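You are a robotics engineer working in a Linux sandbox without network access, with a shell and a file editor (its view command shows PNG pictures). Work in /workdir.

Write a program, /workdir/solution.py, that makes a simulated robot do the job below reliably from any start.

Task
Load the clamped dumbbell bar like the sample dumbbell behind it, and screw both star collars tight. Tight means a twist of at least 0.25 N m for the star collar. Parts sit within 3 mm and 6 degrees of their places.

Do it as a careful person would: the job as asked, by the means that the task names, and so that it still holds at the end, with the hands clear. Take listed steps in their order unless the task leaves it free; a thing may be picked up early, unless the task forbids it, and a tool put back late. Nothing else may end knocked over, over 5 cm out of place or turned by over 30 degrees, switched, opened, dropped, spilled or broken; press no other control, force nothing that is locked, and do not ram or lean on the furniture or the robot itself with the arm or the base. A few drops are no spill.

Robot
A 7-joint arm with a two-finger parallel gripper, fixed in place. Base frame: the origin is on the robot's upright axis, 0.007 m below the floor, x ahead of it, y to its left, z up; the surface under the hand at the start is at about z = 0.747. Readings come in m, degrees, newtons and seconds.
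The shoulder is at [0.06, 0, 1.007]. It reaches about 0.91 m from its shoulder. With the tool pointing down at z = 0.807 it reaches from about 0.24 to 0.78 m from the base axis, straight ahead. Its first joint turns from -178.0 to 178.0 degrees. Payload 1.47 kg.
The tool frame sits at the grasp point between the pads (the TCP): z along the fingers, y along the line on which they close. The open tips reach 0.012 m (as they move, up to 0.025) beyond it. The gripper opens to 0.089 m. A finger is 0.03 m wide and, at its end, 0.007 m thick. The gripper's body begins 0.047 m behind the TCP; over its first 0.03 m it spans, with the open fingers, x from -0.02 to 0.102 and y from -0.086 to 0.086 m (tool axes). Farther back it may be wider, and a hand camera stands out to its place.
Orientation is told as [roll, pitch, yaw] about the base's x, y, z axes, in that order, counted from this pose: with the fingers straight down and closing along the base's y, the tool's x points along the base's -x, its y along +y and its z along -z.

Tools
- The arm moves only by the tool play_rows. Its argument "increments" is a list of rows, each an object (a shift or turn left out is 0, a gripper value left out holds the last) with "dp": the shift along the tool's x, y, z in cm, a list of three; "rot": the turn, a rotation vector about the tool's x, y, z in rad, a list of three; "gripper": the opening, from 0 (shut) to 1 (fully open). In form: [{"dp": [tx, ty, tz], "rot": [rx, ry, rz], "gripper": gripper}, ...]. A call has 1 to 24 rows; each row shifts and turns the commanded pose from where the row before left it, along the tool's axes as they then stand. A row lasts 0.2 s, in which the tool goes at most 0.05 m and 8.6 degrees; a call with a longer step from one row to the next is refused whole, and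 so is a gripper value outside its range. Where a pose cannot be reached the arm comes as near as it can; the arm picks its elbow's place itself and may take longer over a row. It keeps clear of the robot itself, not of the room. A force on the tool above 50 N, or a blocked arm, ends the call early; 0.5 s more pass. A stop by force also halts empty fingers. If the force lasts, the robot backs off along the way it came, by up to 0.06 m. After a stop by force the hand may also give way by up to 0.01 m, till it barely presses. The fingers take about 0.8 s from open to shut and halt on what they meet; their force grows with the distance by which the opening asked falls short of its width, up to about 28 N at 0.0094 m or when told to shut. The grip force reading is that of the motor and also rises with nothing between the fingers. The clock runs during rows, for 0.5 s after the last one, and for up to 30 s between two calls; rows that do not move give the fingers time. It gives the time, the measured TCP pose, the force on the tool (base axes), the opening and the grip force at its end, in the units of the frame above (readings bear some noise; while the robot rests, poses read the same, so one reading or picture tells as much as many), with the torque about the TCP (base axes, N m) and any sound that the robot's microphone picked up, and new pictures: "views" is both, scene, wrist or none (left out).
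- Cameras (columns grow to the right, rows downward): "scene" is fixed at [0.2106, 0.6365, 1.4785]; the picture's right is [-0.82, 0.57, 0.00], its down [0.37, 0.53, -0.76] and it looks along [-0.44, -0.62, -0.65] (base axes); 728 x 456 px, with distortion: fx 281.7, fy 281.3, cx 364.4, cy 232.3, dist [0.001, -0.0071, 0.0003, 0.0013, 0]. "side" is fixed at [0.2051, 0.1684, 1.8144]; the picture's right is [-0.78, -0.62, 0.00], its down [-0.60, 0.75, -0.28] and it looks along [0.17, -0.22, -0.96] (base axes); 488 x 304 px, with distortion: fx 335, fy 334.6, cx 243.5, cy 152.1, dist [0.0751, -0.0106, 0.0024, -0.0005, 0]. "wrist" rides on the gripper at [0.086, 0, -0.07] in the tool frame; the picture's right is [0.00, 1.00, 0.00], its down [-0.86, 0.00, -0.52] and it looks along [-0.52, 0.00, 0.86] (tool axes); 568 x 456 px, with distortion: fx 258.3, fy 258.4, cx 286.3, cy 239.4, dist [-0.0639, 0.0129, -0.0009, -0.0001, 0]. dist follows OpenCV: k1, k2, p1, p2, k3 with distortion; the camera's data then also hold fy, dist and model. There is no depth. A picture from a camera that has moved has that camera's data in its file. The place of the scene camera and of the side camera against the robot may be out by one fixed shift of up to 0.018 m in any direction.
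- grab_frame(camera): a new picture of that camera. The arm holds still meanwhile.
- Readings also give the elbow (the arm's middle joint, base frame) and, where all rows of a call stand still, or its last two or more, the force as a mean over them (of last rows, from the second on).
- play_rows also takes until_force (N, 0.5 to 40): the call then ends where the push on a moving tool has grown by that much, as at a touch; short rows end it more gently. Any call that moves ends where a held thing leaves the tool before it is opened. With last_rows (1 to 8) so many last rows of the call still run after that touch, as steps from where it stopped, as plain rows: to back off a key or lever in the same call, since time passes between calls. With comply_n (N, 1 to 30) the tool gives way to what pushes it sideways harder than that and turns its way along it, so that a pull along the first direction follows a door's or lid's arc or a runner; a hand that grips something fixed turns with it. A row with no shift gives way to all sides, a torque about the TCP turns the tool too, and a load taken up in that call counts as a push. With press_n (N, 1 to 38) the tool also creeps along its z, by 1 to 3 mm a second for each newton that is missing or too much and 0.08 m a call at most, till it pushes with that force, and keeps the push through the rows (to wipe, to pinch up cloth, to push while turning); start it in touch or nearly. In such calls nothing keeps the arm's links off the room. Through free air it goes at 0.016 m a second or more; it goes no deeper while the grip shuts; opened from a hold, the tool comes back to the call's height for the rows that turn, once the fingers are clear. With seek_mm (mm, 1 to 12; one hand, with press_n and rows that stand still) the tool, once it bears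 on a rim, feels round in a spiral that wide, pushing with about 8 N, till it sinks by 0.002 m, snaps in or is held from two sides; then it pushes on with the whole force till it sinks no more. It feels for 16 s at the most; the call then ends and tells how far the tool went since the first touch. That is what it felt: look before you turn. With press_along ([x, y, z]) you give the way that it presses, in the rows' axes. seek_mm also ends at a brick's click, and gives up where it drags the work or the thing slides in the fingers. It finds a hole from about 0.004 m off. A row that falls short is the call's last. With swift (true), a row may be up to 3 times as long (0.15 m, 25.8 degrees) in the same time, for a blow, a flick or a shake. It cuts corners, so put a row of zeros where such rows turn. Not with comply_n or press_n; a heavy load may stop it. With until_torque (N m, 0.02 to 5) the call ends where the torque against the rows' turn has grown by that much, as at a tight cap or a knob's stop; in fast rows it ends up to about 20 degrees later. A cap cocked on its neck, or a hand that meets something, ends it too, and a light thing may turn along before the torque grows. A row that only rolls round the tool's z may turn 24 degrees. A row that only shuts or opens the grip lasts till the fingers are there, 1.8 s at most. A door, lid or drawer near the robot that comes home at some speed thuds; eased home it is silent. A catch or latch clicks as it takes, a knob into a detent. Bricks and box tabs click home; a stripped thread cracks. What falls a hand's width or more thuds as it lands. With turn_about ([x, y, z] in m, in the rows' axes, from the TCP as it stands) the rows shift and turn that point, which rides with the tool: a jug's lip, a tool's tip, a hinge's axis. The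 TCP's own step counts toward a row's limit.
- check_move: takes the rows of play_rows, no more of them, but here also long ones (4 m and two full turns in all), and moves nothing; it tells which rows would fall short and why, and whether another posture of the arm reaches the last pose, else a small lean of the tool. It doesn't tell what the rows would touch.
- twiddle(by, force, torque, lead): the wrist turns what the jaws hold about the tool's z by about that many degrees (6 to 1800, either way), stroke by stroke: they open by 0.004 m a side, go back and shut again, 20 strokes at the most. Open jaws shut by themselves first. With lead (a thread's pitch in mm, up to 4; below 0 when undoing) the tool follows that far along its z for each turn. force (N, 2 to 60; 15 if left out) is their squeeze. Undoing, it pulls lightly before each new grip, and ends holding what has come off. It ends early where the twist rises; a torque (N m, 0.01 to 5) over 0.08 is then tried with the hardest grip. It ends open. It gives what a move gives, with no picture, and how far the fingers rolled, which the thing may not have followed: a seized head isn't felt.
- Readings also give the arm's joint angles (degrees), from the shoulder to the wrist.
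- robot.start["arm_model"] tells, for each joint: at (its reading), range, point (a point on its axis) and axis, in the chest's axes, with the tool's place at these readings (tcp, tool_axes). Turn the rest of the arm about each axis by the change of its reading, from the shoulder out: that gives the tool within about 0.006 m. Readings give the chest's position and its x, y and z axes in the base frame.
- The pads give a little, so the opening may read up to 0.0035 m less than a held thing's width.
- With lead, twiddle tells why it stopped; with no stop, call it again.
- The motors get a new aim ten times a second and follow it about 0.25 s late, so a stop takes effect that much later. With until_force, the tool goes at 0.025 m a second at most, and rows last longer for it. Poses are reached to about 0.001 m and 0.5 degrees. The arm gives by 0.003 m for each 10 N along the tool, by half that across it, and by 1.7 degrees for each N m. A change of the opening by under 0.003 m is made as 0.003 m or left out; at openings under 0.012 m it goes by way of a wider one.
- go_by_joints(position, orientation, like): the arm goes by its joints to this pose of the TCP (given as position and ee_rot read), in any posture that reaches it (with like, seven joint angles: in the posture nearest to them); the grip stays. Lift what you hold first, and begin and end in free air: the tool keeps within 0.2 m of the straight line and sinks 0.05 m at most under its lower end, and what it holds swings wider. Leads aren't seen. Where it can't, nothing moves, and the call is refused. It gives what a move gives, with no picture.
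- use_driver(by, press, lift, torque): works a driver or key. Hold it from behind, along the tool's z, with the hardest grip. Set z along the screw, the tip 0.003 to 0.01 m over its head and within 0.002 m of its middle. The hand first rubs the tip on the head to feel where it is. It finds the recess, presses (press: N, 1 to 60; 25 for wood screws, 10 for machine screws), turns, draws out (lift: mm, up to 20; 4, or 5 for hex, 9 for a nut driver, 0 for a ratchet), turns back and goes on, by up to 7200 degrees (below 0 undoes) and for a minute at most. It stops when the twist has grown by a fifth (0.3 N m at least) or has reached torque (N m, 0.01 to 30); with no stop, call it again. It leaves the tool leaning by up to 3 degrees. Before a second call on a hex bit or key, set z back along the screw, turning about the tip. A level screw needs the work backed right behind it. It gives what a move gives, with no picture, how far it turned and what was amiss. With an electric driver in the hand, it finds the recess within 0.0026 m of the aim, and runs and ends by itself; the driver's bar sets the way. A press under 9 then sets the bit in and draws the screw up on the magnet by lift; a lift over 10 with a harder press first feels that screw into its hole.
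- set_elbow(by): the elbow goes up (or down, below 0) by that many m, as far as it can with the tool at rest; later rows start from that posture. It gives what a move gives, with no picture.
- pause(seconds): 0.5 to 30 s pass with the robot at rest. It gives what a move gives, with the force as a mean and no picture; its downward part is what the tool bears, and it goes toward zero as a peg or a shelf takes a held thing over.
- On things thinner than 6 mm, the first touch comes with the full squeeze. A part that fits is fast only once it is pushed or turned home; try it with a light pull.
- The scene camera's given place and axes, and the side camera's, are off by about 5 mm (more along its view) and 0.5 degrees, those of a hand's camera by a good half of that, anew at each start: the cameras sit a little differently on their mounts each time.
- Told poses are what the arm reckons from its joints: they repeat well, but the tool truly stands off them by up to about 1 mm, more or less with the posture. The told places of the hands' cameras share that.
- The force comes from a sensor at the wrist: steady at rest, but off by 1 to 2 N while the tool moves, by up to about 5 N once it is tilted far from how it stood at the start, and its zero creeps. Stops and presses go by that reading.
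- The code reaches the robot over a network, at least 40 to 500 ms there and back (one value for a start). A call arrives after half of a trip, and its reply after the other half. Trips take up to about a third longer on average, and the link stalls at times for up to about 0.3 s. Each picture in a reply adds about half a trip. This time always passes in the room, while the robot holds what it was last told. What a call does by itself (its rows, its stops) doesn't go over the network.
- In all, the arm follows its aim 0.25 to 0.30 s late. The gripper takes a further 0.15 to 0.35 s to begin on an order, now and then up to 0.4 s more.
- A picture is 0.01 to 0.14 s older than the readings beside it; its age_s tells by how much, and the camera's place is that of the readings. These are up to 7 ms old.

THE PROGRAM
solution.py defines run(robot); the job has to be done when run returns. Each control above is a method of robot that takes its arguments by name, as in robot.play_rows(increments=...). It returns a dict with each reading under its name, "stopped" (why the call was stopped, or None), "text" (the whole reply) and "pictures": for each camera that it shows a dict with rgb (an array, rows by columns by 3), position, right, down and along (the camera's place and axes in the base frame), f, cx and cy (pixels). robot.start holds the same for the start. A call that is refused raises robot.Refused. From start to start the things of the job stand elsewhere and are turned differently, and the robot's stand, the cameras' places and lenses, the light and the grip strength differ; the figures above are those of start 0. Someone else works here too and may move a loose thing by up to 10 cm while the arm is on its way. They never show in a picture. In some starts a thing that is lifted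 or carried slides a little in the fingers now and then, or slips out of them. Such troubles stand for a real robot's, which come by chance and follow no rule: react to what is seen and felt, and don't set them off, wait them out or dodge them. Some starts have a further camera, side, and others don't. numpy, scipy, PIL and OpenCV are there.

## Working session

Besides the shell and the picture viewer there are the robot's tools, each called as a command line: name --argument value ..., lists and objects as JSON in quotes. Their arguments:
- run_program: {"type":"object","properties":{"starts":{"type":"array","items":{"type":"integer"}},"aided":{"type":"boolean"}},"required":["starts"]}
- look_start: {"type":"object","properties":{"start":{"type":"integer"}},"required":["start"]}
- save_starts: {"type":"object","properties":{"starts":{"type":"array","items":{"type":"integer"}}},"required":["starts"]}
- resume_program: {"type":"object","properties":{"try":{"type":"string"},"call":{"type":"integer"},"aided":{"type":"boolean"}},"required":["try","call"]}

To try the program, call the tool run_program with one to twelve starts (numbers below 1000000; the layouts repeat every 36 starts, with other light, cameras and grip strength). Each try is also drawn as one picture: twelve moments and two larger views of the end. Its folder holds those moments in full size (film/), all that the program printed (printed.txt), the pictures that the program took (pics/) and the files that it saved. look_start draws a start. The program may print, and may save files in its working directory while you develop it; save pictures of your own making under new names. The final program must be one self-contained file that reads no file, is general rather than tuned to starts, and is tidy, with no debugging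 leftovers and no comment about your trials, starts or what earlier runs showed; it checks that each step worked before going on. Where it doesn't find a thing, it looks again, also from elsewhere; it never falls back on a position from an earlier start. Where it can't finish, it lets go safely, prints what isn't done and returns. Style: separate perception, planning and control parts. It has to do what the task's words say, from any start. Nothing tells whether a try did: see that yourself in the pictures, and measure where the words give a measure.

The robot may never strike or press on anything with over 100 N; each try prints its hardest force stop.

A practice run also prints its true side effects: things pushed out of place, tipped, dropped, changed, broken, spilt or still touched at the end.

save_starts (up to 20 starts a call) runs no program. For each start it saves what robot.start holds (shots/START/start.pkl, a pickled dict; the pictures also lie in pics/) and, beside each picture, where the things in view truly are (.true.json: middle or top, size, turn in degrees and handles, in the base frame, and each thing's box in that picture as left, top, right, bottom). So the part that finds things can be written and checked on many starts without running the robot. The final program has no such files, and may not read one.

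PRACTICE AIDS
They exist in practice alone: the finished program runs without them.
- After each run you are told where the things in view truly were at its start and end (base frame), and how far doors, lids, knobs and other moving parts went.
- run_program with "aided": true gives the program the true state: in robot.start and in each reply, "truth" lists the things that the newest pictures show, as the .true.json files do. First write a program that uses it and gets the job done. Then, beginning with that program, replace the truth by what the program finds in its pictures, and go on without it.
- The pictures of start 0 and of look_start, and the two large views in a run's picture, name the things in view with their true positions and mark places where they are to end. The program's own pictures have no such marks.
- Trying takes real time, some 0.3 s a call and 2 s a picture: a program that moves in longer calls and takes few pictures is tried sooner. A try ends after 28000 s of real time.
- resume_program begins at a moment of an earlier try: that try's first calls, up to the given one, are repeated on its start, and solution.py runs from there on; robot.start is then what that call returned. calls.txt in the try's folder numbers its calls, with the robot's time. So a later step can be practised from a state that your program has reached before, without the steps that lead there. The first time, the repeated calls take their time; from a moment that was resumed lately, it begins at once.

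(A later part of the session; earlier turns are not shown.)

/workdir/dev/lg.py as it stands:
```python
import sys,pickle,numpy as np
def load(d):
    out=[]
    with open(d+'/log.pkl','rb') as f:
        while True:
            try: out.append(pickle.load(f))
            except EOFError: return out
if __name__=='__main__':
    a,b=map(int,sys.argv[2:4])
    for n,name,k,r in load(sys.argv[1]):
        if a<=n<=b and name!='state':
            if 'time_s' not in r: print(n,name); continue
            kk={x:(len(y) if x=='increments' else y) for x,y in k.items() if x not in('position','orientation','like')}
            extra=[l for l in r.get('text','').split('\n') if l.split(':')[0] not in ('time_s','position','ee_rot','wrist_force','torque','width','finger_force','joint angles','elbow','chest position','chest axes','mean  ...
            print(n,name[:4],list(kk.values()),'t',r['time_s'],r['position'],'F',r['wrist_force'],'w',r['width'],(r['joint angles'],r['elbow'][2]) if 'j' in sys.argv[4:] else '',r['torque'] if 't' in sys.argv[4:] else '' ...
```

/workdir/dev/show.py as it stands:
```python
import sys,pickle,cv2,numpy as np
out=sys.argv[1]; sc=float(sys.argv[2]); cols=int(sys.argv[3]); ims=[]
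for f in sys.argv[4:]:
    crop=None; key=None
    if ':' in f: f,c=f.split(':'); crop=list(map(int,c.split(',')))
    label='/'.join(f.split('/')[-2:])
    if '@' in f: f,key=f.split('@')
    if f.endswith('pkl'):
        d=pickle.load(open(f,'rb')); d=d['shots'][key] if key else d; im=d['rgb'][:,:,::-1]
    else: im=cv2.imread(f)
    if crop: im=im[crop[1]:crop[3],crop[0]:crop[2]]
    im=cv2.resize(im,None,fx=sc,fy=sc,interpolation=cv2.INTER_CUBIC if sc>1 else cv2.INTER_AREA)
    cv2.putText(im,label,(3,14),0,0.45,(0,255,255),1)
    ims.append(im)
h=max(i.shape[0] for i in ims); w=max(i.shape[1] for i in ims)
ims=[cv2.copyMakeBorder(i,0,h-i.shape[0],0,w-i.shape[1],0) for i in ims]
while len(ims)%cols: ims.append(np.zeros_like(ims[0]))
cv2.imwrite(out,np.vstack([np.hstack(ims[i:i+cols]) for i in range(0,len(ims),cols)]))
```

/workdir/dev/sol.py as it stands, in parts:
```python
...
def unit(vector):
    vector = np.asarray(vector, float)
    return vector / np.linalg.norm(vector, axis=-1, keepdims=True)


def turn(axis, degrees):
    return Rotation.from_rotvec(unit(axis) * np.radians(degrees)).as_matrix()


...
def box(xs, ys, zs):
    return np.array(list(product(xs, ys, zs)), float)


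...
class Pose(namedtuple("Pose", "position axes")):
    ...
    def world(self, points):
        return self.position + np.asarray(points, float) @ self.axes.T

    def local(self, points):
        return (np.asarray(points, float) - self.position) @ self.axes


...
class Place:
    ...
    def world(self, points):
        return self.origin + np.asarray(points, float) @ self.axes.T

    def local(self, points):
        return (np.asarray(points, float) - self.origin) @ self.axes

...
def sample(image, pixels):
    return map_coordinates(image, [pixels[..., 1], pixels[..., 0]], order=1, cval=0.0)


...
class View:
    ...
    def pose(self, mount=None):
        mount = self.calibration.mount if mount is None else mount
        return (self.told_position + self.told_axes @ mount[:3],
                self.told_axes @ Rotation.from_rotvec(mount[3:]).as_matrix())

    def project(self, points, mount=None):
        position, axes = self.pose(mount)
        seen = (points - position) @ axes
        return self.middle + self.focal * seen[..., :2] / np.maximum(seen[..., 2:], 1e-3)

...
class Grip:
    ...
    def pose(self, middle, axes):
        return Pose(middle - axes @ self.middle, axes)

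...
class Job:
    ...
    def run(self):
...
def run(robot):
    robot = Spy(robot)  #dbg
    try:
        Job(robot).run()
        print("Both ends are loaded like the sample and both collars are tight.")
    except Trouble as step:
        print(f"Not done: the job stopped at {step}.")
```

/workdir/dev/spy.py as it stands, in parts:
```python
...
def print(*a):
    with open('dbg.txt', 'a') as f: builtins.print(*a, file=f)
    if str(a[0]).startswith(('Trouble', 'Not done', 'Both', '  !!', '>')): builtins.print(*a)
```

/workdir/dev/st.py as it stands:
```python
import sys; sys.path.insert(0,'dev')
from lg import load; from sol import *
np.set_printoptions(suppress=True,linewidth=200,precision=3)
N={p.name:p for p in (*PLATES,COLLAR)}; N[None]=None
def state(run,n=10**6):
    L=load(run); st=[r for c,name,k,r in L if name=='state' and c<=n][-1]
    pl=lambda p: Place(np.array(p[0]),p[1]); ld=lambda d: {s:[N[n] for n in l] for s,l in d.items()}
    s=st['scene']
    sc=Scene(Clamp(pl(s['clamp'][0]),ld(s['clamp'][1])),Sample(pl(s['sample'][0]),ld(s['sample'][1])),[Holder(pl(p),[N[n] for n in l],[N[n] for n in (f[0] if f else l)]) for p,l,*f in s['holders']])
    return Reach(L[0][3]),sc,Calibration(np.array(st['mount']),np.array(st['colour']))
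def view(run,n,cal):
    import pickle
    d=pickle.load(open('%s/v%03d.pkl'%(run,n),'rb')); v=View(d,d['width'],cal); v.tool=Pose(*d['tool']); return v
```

```bash
cd /workdir && sed -n 100,140p runs/022_start92/dbg.txt | cut -c1-110; python - <<'EOF'
import glob,re
for f in sorted(glob.glob('runs/022_*/dbg.txt')):
    o=[]
    for blk in open(f).read().split('== ')[1:]:
        h=re.search(r'held (\S+) (\S+)',blk); r=re.findall(r'reached (\S+) of (\S+) \[(.*?)\]',blk)
        if h and r: o.append('%s %.1f>%.1f%s'%(blk.split(' a ')[1][0],float(h[1]),float(h[2]),'' if len(r)==1 else ' n%d %s>%s'%(len(r),r[0][2].split()[2],r[-1][2].split()[2])))
    print(f[14:16],' | '.join(o))
EOF
```

```text
  reached 143.2 of 128.0 [ 4.   0.  50.8] [ 0.6 -0.4 -1.4]
  reached 143.1 of 128.0 [-4.   0.  50.8] [-0.2 -0.4 -1.9]
  reached 142.7 of 128.0 [ 0.   0.  66.8] [-0.2 -0.6 -1.8]
  reached 143.1 of 128.0 [ 4.   0.  62.8] [-0.1 -0.4 -1.6]
  reached 143.0 of 128.0 [-4.   0.  62.8] [ 0.9 -0.7 -1.5]
  reached 143.2 of 128.0 [ 4.   0.  46.8] [ 0.  -0.4 -1.7]
  reached 143.3 of 128.0 [-4.   0.  46.8] [ 0.4 -0.2 -1.5]
  reached 142.9 of 128.0 [ 4.   0.  66.8] [ 0.1  0.1 -2. ]
  reached 143.1 of 128.0 [-4.   0.  66.8] [ 0.  -0.1 -1.6]
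Trouble in putting on a yellow part: the part does not go onto the bar.
== t=866 call 412 putting on a yellow part (1,)
  again Sample 0.98 [-0.2 -0.4  0. ] 0.0
  again Holder 0.90 [ 0.  -0.6  0. ] 0.0
  again Holder 0.95 [-0.8 -0.7  0. ] 0.0
  stray yellow [0.538 0.491 0.495 0.625] [0.4156 0.229  0.7883] [ 0.2857 -0.0028  0.9583]
  stray yellow [0.478 0.421 0.393 0.518] [0.3883 0.237  0.7478] [0. 0. 1.]
  stray yellow [0.231 0.707 0.666 0.707] [0.5702 0.134  0.7718] [ 0.9586 -0.2848  0.    ]
  stray yellow [0.382 0.418 0.414 0.422] [0.5638 0.1219 0.7718] [-0.8248  0.5654  0.    ]
  stray yellow [0.397 0.39  0.397 0.492] [0.2025 0.5353 0.7803] [ 0.5339 -0.0075  0.8455]
  stray yellow [0.407 0.348 0.347 0.428] [0.2057 0.5099 0.7478] [0. 0. 1.]
  stray yellow [0.365 0.432 0.409 0.432] [0.2981 0.4237 0.7718] [-0.5669  0.8238  0.    ]
  stray yellow [0.373 0.482 0.468 0.483] [0.2967 0.4272 0.7718] [-0.7389  0.6738  0.    ]
  stray yellow [0.541 0.516 0.489 0.558] [0.4381 0.2231 0.7478] [0. 0. 1.]
  stray yellow [0.408 0.421 0.435 0.505] [0.4887 0.1679 0.7743] [-0.7853  0.4825 -0.3879]
Trouble in putting on a yellow part: the fingers closed to 0 mm.
== t=1040 call 502 putting on a yellow part (1,)
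  again Sample 0.97 [ 0.  -0.2  0. ] 0.0
  again Holder 0.91 [-0.3 -0.5  0. ] -0.0
  again Holder 0.92 [0.2 0.2 0. ] -0.1
  stray yellow [0.489 0.755 0.774 0.781] [0.5613 0.1243 0.7808] [-0.913   0.4079  0.    ]
  stray yellow [0.42  0.481 0.474 0.506] [0.5643 0.1213 0.7718] [-0.8468  0.5319  0.    ]
  stray yellow [0.184 0.698 0.642 0.698] [0.5717 0.1348 0.7718] [ 0.9593 -0.2824  0.    ]
  stray yellow [0.387 0.411 0.411 0.417] [0.5529 0.1277 0.7478] [0. 0. 1.]
  stray yellow [0.396 0.39  0.396 0.494] [0.1973 0.5331 0.7736] [ 0.5311 -0.0087  0.8473]
  stray yellow [0.406 0.353 0.348 0.432] [0.2032 0.5113 0.7478] [0. 0. 1.]
  stray yellow [0.369 0.465 0.442 0.467] [0.2965 0.4253 0.7718] [-0.567   0.8237  0.    ]
  stray yellow [0.382 0.471 0.465 0.472] [0.2969 0.428  0.7718] [-0.7294  0.6841  0.    ]
  stray yellow [0.539 0.543 0.532 0.648] [0.2306 0.4634 0.7737] [-0.1086  0.9194 -0.378 ]
  stray yellow [0.426 0.375 0.37  0.494] [0.2258 0.4709 0.7478] [0. 0. 1.]
  stray yellow [0.447 0.802 0.783 0.802] [0.5645 0.1217 0.7718] [-0.8459  0.5333  0.    ]
  stray yellow [0.405 0.52  0.508 0.533] [0.565  0.1211 0.7718] [-0.861   0.5087  0.    ]
83 r 1.2>0.1 | r 1.2>2.5 n8 49.3>53.5 | b 1.0>-0.0 | b 2.2>1.6 n4 46.1>42.1 | y 0.2>-0.8 n3 41.5>41.4
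85 r 1.5>2.5 n2 48.9>48.3 | r 0.4>0.5 | b -0.7>-1.5 n2 42.>42.1 | b 0.8>-0.3 | y 2.8>1.2 n4 44.2>42.8 | r 0.6>-0.1 | r 0.5>-0.1 | b 0.2>-1.0 | b 1.4>0.0 | y 0.1>1.3 n11 44.3>51.
86 r 0.7>-0.0 | r 0.2>-0.3 | b 0.8>-0.4 | b 1.3>0.1 | y -0.8>0.1 | r -0.9>-0.4 | r 1.1>0.3 | b 0.5>-0.7 | b 0.8>-0.3 | y -0.8>-0.1
87 r 0.0>-0.3 | r -0.5>-0.7 | b 0.8>-0.1 | b 0.9>-0.1 | y -1.0>-0.5 | r 0.9>0.6 | r -0.2>0.0 | b 0.8>-0.2 | b 0.8>0.2 | y 2.0>0.5
88 r 0.6>-0.2 | r 0.5>-0.4 | b 1.6>0.6 | b 0.2>-0.9 n2 42.>42.6 | y 0.2>0.3 | r 0.4>-0.6 | r 0.2>-0.7 | b 1.6>0.1 | b 1.1>-0.4 | y 1.7>-0.5
89 r 0.9>-0.3 | r 0.3>-0.5 | b 0.9>-0.4 | b 1.8>2.3 n3 43.5>47.5 | y 2.8>0.4 | r -1.1>-1.3 | r -1.2>-0.3 | b -1.6>-2.4 n13 42.>45.9 | b -0.3>-0.6 | y 3.3>1.6 n3 45.2>43.4
90 r 0.6>0.9 | r 0.7>0.3 | b 0.6>0.1 | b 1.4>0.4 | y 1.9>0.8 | r 1.0>0.4 | r 1.6>1.3 | b 1.7>1.0 | b 1.3>1.2
91 r 0.9>0.7 | r 0.2>0.5 | b 1.3>0.6 | b 1.0>0.4 | y 3.0>1.9 n6 45.8>41.7 | r 0.5>-0.0 | r 1.6>0.4 | b 0.9>-0.1 | b 2.0>0.3 | y -0.1>0.2
92 r 1.4>0.3 | r 0.8>-0.4 | b 4.0>0.1 | b 0.9>1.6 n6 43.6>47.5 | y 3.1>1.1 | r 0.9>1.1 n6 45.9>51.6 | r 1.9>2.2 n6 46.2>49. | b 2.1>0.7 | b 1.1>2.4 n2 45.5>49.5 | y -0.3>5.3 n19 54.8>66.8 | y -5.0>5.1 n18 53.7>65.7
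93 r 0.7>0.2 | r 0.7>0.5 | b 0.4>-0.6 | b 0.5>-0.2 | y 3.1>0.2 | r 1.2>0.6 | r 0.8>0.4 | b 0.3>-0.7 | b 1.3>0.7 | y 2.0>-0.5
94 r -0.1>0.4 | r 1.2>0.2 | b 1.0>-0.2 | b 1.5>0.5 | r 0.2>0.1 | r -0.8>-0.5 | b 0.1>-1.2 | b 1.5>0.5
95 r 0.3>-0.3 | r 0.0>-0.3 | b 1.1>-0.0 | b 1.0>2.8 n3 46.6>48.1 | y 1.5>-0.1 | r -0.2>-0.5 | r 1.1>3.2 n3 52.7>56.3 | b 0.6>-0.9 | b 1.1>2.5 | y 3.0>4.2
```

```bash
cd /workdir && python - <<'EOF'
import pickle,numpy as np
O=pickle.load(open('tmp/colours.pkl','rb'))
def y(c): r,g,b=c.T; return np.degrees(np.arctan2(g-b,r-g))
rows=sorted((np.percentile(y(D['Hwood']),[50,99]).round().tolist(),np.percentile(y(D['Hyellow']),[10,50]).round().tolist(),np.percentile(y(D['Syellow']),[10,50]).round().tolist(),R[-2:]) for R,(D,tc) in O.items())
print(str(rows).replace('.0',''))
EOF
dev/py - <<'EOF'
from st import *
import pickle
fs=[]
for R,sel in (('92',(7,9,11,19)),('85',(20,)),('89',(16,))):
    R='runs/022_start'+R
    c=[c for c,name,k,r in load(R) if name=='grab_frame' and pickle.load(open('%s/v%03d.pkl'%(R,c),'rb'))['width']<0.013]
    fs+=['%s/v%03d.pkl:226,130,346,420'%(R,c[i]) for i in sel]
import subprocess; subprocess.run(['python','dev/show.py','tmp/a.png','1.7','6',*fs])
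EOF
```

```text
[([21, 26], [37, 58], [69, 71], '86'), ([24, 30], [42, 54], [68, 72], '80'), ([26, 31], [49, 63], [64, 66], '85'), ([27, 32], [58, 70], [59, 62], '74'), ([28, 35], [56, 68], [60, 64], '44'), ([28, 37], [59, 69], [68, 72], '89'), ([30, 35], [49, 64], [66, 68], '77'), ([32, 37], [47, 60], [65, 67], '76'), ([32, 37], [61, 69], [58, 60], '82'), ([33, 39], [46, 59], [78, 79], '87'), ([33, 40], [57, 67], [54, 58], '72'), ([34, 41], [48, 59], [65, 67], '83'), ([35, 40], [55, 68], [56, 59], '53'), ([36, 41], [50, 60], [69, 71], '73'), ([36, 43], [62, 73], [57, 62], '42'), ([37, 44], [58, 70], [57, 60], '94'), ([38, 44], [51, 60], [59, 63], '91'), ([38, 45], [50, 61], [68, 72], '93'), ([39, 44], [63, 70], [59, 63], '95'), ([42, 48], [60, 72], [61, 63], '90'), ([43, 48], [47, 58], [62, 67], '81'), ([45, 50], [58, 68], [65, 68], '88'), ([47, 52], [46, 56], [62, 66], '92'), ([47, 52], [62, 75], [73, 75], '39'), ([47, 52], [65, 76], [70, 73], '84'), ([51, 56], [62, 71], [68, 71], '78')]
```

View /workdir/tmp/a.png

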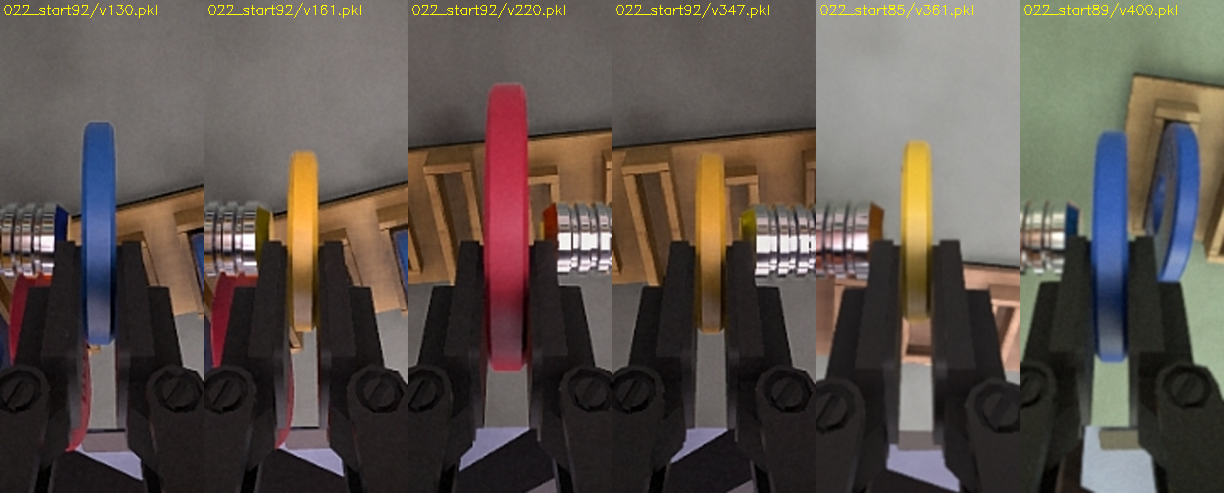

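```bash
cd /workdir && cat > dev/t14.py <<'EOF'
from st import *
import pickle,glob
out=[]
for R in sorted(glob.glob(sys.argv[1])):
    L=load(R); reach,sc,cal=state(R)
    for c,name,k,r in L:
        if name!='grab_frame': continue
        d=pickle.load(open('%s/v%03d.pkl'%(R,c),'rb'))
        if not 0.005<d['width']<0.013: continue
        v=view(R,c,cal); T=[t for t in r['truth'] if 'weight' in t['name']]
        if not T: continue
        t=min(T,key=lambda t:np.linalg.norm(v.tool.local(t['centre'])-[0,0,.045])); m=v.tool.local(t['centre'])
        if abs(m[1])>0.004: continue
        part=N[t['name'].split()[0]]
        cam=v.tool.local(v.pose()[0])*(1,0,1); back=part.reach*Z-cam
        ang=np.arange(-30,30.01,0.1); rays=np.array([turn(Y,a)@back for a in ang])
        prof=np.mean([[sample(ch,v.project(v.tool.world(cam+rays+y*Y))) for ch in cv2.split(v.rgb)] for y in np.linspace(-.002,.002,5)],0).T
        out.append((R[-2:],c,part.name,m,cam,prof,v.tool.position[2]-sc.clamp.place.origin[2]>0.12))
pickle.dump(out,open('tmp/held.pkl','wb')); print(len(out))
EOF
dev/py dev/t14.py 'runs/022_*'; cat > dev/t15.py <<'EOF'
from st import *
import pickle
D=pickle.load(open('tmp/held.pkl','rb')); ang=np.arange(-30,30.01,0.1)
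D=sorted([d for d in D if d[6]],key=lambda d:d[2])
im=np.repeat(np.array([d[5][:,::-1] for d in D]),6,0).astype(np.uint8)
g=np.repeat(np.array([np.linalg.norm(np.log(d[5][6:]+15)-np.log(d[5][:-6]+15),axis=1) for d in D]),6,0)
cv2.imwrite('tmp/a.png',np.hstack([im,np.dstack([(g*600).clip(0,255)]*3).astype(np.uint8)]))
EOF
dev/py dev/t15.py
```

```text
228
```

View /workdir/tmp/a.png

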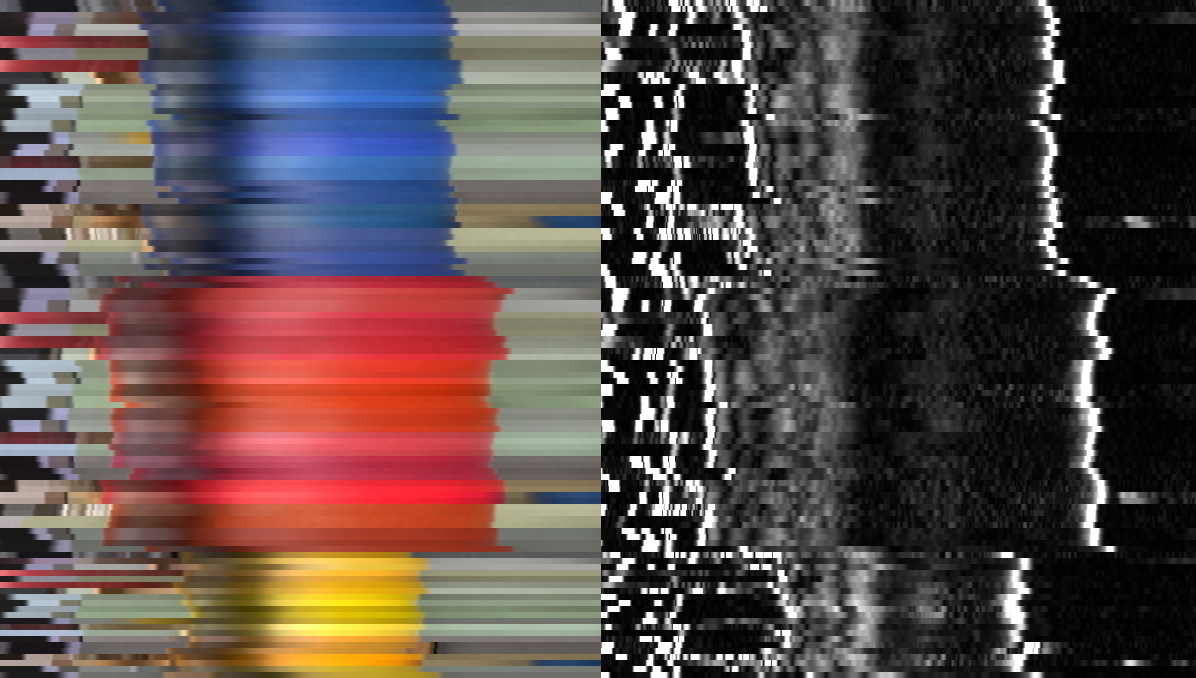

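```bash
cd /workdir && cat > dev/t15.py <<'EOF'
from st import *
import pickle
from scipy.signal import find_peaks
D=pickle.load(open('tmp/held.pkl','rb')); ang=np.arange(-30,30.01,0.1)
def est(d,thr,off,dist):
    _,_,name,m,cam,prof,_=d; part=N[name]; back=part.reach*Z-cam
    lg=np.log(prof+off); g=np.r_[[0]*3,np.linalg.norm(lg[6:]-lg[:-6],axis=1),[0]*3]
    pk=ang[find_peaks(g,thr,distance=dist)[0]]; half=np.degrees(np.arcsin(part.radius/np.linalg.norm(back)))
    a=max(pk[pk<-half+5],default=np.nan); b=min(pk[pk>half-3],default=np.nan)
    return a,b,cam+turn(Y,np.nan_to_num((a+b)/2))@unit(back)*part.radius/np.sin(np.radians(b-a)/2)
for thr,off,dist in ((0.25,15,8),(0.2,40,8),(0.2,40,14),(0.15,80,12),(0.12,80,12)):
  for tip in (1,0):
    o=[]
    for name in('red','blue','yellow'):
        E=np.array([1000*(est(d,thr,off,dist)[2]-d[3])[[0,2]] for d in D if d[6]==tip and d[2]==name]); med=np.nanmedian(E,0)
        o.append('%s mad %s bad %d/%d'%(med.round(1),(1.48*np.nanmedian(abs(E-med),0)).round(1),(~(abs(E-med).max(1)<2)).sum(),len(E)))
    print(thr,off,dist,tip,*o)
print([(d[0],d[2][0],(1000*(d[3]-N[d[2]].reach*Z))[[0,2]].round(1).tolist()) for d in D if d[6] and np.abs(d[3]-N[d[2]].reach*Z)[[0,2]].max()>0.002])
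EOF
dev/py dev/t15.py
```

```text
0.25 15 8 1 [ 1.3 -2.1] mad [0.7 0.6] bad 3/46 [ 1.5 -2.5] mad [0.8 0.6] bad 4/46 [ 0.6 -1.7] mad [2.2 2.9] bad 10/21
0.25 15 8 0 [ 0.3 -1.8] mad [1.2 1.1] bad 14/48 [-0.1 -1.2] mad [2.5 2.1] bad 22/46 [-0.5  0.3] mad [4.6 5.5] bad 18/21
0.2 40 8 1 [ 1.4 -2.2] mad [0.6 0.5] bad 3/46 [ 1.6 -2.6] mad [0.8 0.7] bad 4/46 [ 1.5 -1.7] mad [1.6 2.5] bad 10/21
0.2 40 8 0 [ 0.7 -1.8] mad [1.  1.4] bad 17/48 [-0.  -1.3] mad [1.8 1.6] bad 18/46 [ 1.6 -1.1] mad [2.3 3.5] bad 15/21
0.2 40 14 1 [ 1.4 -2.3] mad [0.6 0.6] bad 4/46 [ 1.6 -2.6] mad [0.8 0.7] bad 5/46 [ 1.5 -2.2] mad [1.3 1.7] bad 6/21
0.2 40 14 0 [ 1.8 -2.7] mad [1.3 1.3] bad 10/48 [ 3.1 -3.8] mad [2.1 1.5] bad 21/46 [ 1.8 -1.9] mad [3.  2.4] bad 12/21
0.15 80 12 1 [ 1.4 -2.2] mad [0.7 0.6] bad 5/46 [ 1.6 -2.6] mad [0.8 0.7] bad 5/46 [ 1.6 -2.7] mad [1.1 1.6] bad 7/21
0.15 80 12 0 [ 1.6 -2.6] mad [1.4 1.1] bad 10/48 [ 0.5 -1.8] mad [1.9 2.2] bad 17/46 [ 2.2 -2.5] mad [3.1 3.8] bad 12/21
0.12 80 12 1 [ 1.4 -2.2] mad [0.7 0.8] bad 9/46 [ 1.3 -2.4] mad [1.2 0.7] bad 14/46 [ 1.5 -2.5] mad [1.3 1.4] bad 6/21
0.12 80 12 0 [ 1.4 -2.2] mad [1.8 1.6] bad 19/48 [-0.  -1.4] mad [2.5 2.5] bad 25/46 [ 1.8 -1.9] mad [5.6 6. ] bad 15/21
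[('83', 'r', [-0.1, 10.5]), ('83', 'b', [0.8, 2.7]), ('85', 'r', [3.0, 3.2]), ('85', 'y', [-2.0, 8.2]), ('86', 'r', [-0.5, 2.6]), ('89', 'r', [-1.8, 2.5]), ('89', 'b', [-0.5, 6.8]), ('89', 'y', [-0.8, 3.7]), ('89', 'r', [-2.7, 2.7]), ('89', 'r', [-2.5, 7.1]), ('89', 'b', [-2.9, 1.5]), ('89', 'y', [0.7, 3.2]), ('90', 'y', [0.1, 2.0]), ('92', 'b', [-0.7, 7.0]), ('92', 'r', [-1.7, 8.6]), ('92', 'r', [0.3, 6.5]), ('92', 'b', [-0.4, 2.1]), ('92', 'b', [-1.3, 9.6]), ('92', 'y', [-0.3, -5.1]), ('95', 'b', [-0.8, 7.5]), ('95', 'r', [-0.5, 12.5]), ('95', 'b', [0.3, 6.5]), ('95', 'y', [0.2, 9.3])]
```

```bash
cd /workdir && cat > dev/t15.py <<'EOF'
from st import *
import pickle
from scipy.signal import find_peaks
D=pickle.load(open('tmp/held.pkl','rb')); ang=np.arange(-30,30.01,0.1)
def est(d,thr,off,dist,w,halo):
    _,_,name,m,cam,prof,_=d; part=N[name]; back=part.reach*Z-cam
    lg=np.log(prof+off); g=np.r_[[0]*3,np.linalg.norm(lg[6:]-lg[:-6],axis=1),[0]*3]
    pk=ang[find_peaks(g,thr,distance=dist)[0]]; half=np.degrees(np.arcsin(part.radius/np.linalg.norm(back)))
    A=[w*X,Y,0.03*Z]; B=[0,0,0]; res=[]
    for s,sl in((-1,5),(1,3)):
        a=min((s*pk)[s*pk>half-sl],default=99)
        if a<half+8-sl-1:
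            n=turn(Y,s*(a+90))@unit(back); A.append(n); B.append(-back@n-part.radius-halo); res.append(1000*((cam-m)@n-part.radius))
        else: res.append(np.nan)
    return part.reach*Z+np.linalg.lstsq(np.array(A),np.array(B),rcond=None)[0],res
for P in ((0.2,40,14,0.4,.0008),(0.2,40,14,0.8,.0008),(0.2,40,14,0.2,.0008),(0.2,40,10,0.4,.0008),(0.15,80,12,0.4,.0008)):
    o=[]
    for name in('red','blue','yellow'):
        E=np.array([1000*(est(d,*P)[0]-d[3])[[0,2]] for d in D if d[6] and d[2]==name]); med=np.nanmedian(E,0)
        o.append('%s sd %s max %.1f'%(med.round(1),E.std(0).round(1),np.abs(E).max()))
    print(P,*o)
P=(0.2,40,14,0.4,.0008)
for name in('red','blue','yellow'): R=np.array([est(d,*P)[1] for d in D if d[6] and d[2]==name]); print(np.nanmedian(R,0),np.nanstd(R,0))
print([(d[0],d[1],d[2][0],(1000*(est(d,*P)[0]-d[3]))[[0,2]].round(1).tolist(),np.round(est(d,*P)[1],1).tolist()) for d in D if d[6] and np.abs(est(d,*P)[0]-d[3])[[0,2]].max()>0.002])
EOF
dev/py dev/t15.py
```

```text
(0.2, 40, 14, 0.4, 0.0008) [ 0.1 -0.5] sd [0.5 1.2] max 6.1 [-0.1 -0.4] sd [1.  2.5] max 10.7 [-0.7  0.4] sd [2.5 6.3] max 22.4
(0.2, 40, 14, 0.8, 0.0008) [ 0.1 -0.6] sd [0.6 1.2] max 5.8 [ 0.  -0.5] sd [0.7 2. ] max 8.2 [-0.4 -0. ] sd [1.2 4.5] max 16.3
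(0.2, 40, 14, 0.2, 0.0008) [ 0.  -0.4] sd [0.5 1.3] max 6.3 [-0.2 -0.3] sd [1.3 2.8] max 12.6 [-1.1  1. ] sd [4.  8.2] max 29.0
(0.2, 40, 10, 0.4, 0.0008) [ 0.1 -0.5] sd [0.5 0.9] max 3.5 [-0.1 -0.4] sd [0.9 2.4] max 10.7 [-0.7  0.4] sd [2.8 6.4] max 22.4
(0.15, 80, 12, 0.4, 0.0008) [ 0.1 -0.4] sd [0.9 2.6] max 12.0 [-0.1 -0.4] sd [1.  2.5] max 10.7 [-0.4  0.1] sd [2.8 6.6] max 21.9
[1.096 0.568] [0.951 0.502]
[1.075 0.551] [1.548 0.499]
[0.606 0.257] [3.548 1.018]
[('83', 73, 'r', [0.8, -6.1], [5.3, -0.1]), ('83', 105, 'b', [0.3, -2.9], [3.0, 0.1]), ('87', 76, 'r', [0.3, -3.2], [nan, 0.2]), ('88', 272, 'b', [-4.3, 10.7], [-5.3, 0.0]), ('88', 302, 'b', [-3.6, 10.6], [-5.7, 0.5]), ('88', 332, 'y', [-6.8, 17.7], [-9.1, 0.1]), ('91', 150, 'y', [-1.5, 2.6], [nan, 0.6]), ('92', 161, 'y', [-8.1, 22.4], [-11.0, 0.7]), ('92', 347, 'y', [4.4, -3.2], [1.1, 4.5]), ('93', 50, 'r', [0.1, -3.3], [3.6, 0.1]), ('93', 81, 'r', [0.1, -3.5], [3.8, -0.0]), ('93', 286, 'b', [-0.9, 3.9], [-2.0, 1.0]), ('93', 340, 'y', [-4.0, 10.7], [-5.2, 0.4]), ('95', 105, 'b', [1.3, -3.5], [3.0, 0.9])]
```

```bash
cd /workdir && cat > dev/t15.py <<'EOF'
from st import *
import pickle
D=pickle.load(open('tmp/held.pkl','rb')); ang=np.arange(-30,30.01,0.1)
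S=box(np.arange(-.005,.005,.00025),(0,),np.arange(-.006,.016,.00025))
def est(d,off,cap,sx,fade):
    _,_,name,m,cam,prof,_=d; part=N[name]; back=part.reach*Z-cam
    lg=np.log(prof+off); g=np.r_[[0]*3,np.linalg.norm(lg[6:]-lg[:-6],axis=1),[0]*3]
    rays=back+S; mid=np.degrees(np.arctan2(rays[:,0],rays[:,2])-np.arctan2(back[0],back[2])); half=np.degrees(np.arcsin((part.radius+.0007)/np.linalg.norm(rays,axis=1)))
    sc=sum(np.tanh(np.interp(mid+s*half,ang,g)/cap)-fade*np.tanh(np.max([np.interp(mid+s*(half-k),ang,g) for k in np.arange(1.2,4,.3)],0)/cap) for s in(-1,1))-(S[:,0]/sx)**2-5*abs(S[:,2])
    return part.reach*Z+S[sc.argmax()]
for P in product((40,),(0.3,0.5),(0.005,0.008),(0,0.5,1)):
    o=[]
    for name in('red','blue','yellow'):
        E=np.array([1000*(est(d,*P)-d[3])[[0,2]] for d in D if d[6] and d[2]==name]); med=np.nanmedian(E,0)
        o.append('%s sd %s max %.1f n%d'%(med.round(1),E.std(0).round(1),np.abs(E).max(),(np.abs(E).max(1)>2).sum()))
    print(P,*o)
EOF
dev/py dev/t15.py
```

```text
(40, 0.3, 0.005, 0) [ 0.2 -0.7] sd [0.6 1.4] max 6.5 n4 [ 0.2 -0.7] sd [0.6 0.7] max 3.8 n1 [-0.1 -0.7] sd [1.1 2.9] max 12.2 n4
(40, 0.3, 0.005, 0.5) [-0.  -0.5] sd [0.5 1.3] max 6.2 n3 [-0.1 -0.5] sd [0.5 0.7] max 1.7 n0 [-0.2 -0.2] sd [1.2 2.9] max 12.2 n4
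(40, 0.3, 0.005, 1) [-0.2 -0.4] sd [0.5 1.1] max 5.7 n3 [-0.2 -0.4] sd [0.5 0.7] max 1.7 n0 [-0.5  0. ] sd [1.3 3. ] max 12.2 n4
(40, 0.3, 0.008, 0) [ 0.2 -0.7] sd [0.5 1.4] max 6.5 n4 [ 0.2 -0.7] sd [0.6 0.7] max 3.8 n1 [ 0.  -0.7] sd [1.7 3.2] max 12.9 n6
(40, 0.3, 0.008, 0.5) [-0.1 -0.4] sd [0.5 1.4] max 6.7 n3 [-0.1 -0.4] sd [0.6 0.7] max 3.3 n1 [-0.3  0.3] sd [1.4 3.1] max 12.9 n4
(40, 0.3, 0.008, 1) [-0.4 -0.1] sd [0.5 1.1] max 5.7 n2 [-0.3 -0.2] sd [0.6 0.7] max 3.3 n1 [-1.   0.5] sd [1.5 3.2] max 12.9 n6
(40, 0.5, 0.005, 0) [ 0.2 -0.7] sd [0.5 1.4] max 6.5 n4 [ 0.2 -0.7] sd [0.5 0.8] max 3.8 n2 [ 0.  -0.5] sd [1.2 5.1] max 12.9 n6
(40, 0.5, 0.005, 0.5) [ 0.1 -0.5] sd [0.5 1.4] max 6.5 n3 [ 0.  -0.6] sd [0.5 0.5] max 1.7 n0 [-0.2 -0.2] sd [1.2 3.5] max 12.4 n5
(40, 0.5, 0.005, 1) [-0.1 -0.5] sd [0.5 1.4] max 6.2 n3 [-0.  -0.5] sd [0.5 0.5] max 1.7 n0 [-0.2 -0.2] sd [1.2 3. ] max 12.4 n4
(40, 0.5, 0.008, 0) [ 0.2 -0.6] sd [0.5 1.4] max 6.7 n4 [ 0.2 -0.6] sd [0.6 0.8] max 4.1 n3 [-0.2 -0.3] sd [1.4 5.2] max 13.4 n6
(40, 0.5, 0.008, 0.5) [-0.  -0.5] sd [0.5 1.4] max 6.7 n3 [ 0.  -0.7] sd [0.6 0.8] max 3.8 n3 [-0.3 -0.2] sd [1.4 3.2] max 13.2 n4
(40, 0.5, 0.008, 1) [-0.1 -0.4] sd [0.5 1.4] max 6.7 n3 [-0.  -0.5] sd [0.5 0.6] max 3.3 n1 [-0.2  0.2] sd [1.4 3.2] max 12.9 n4
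```

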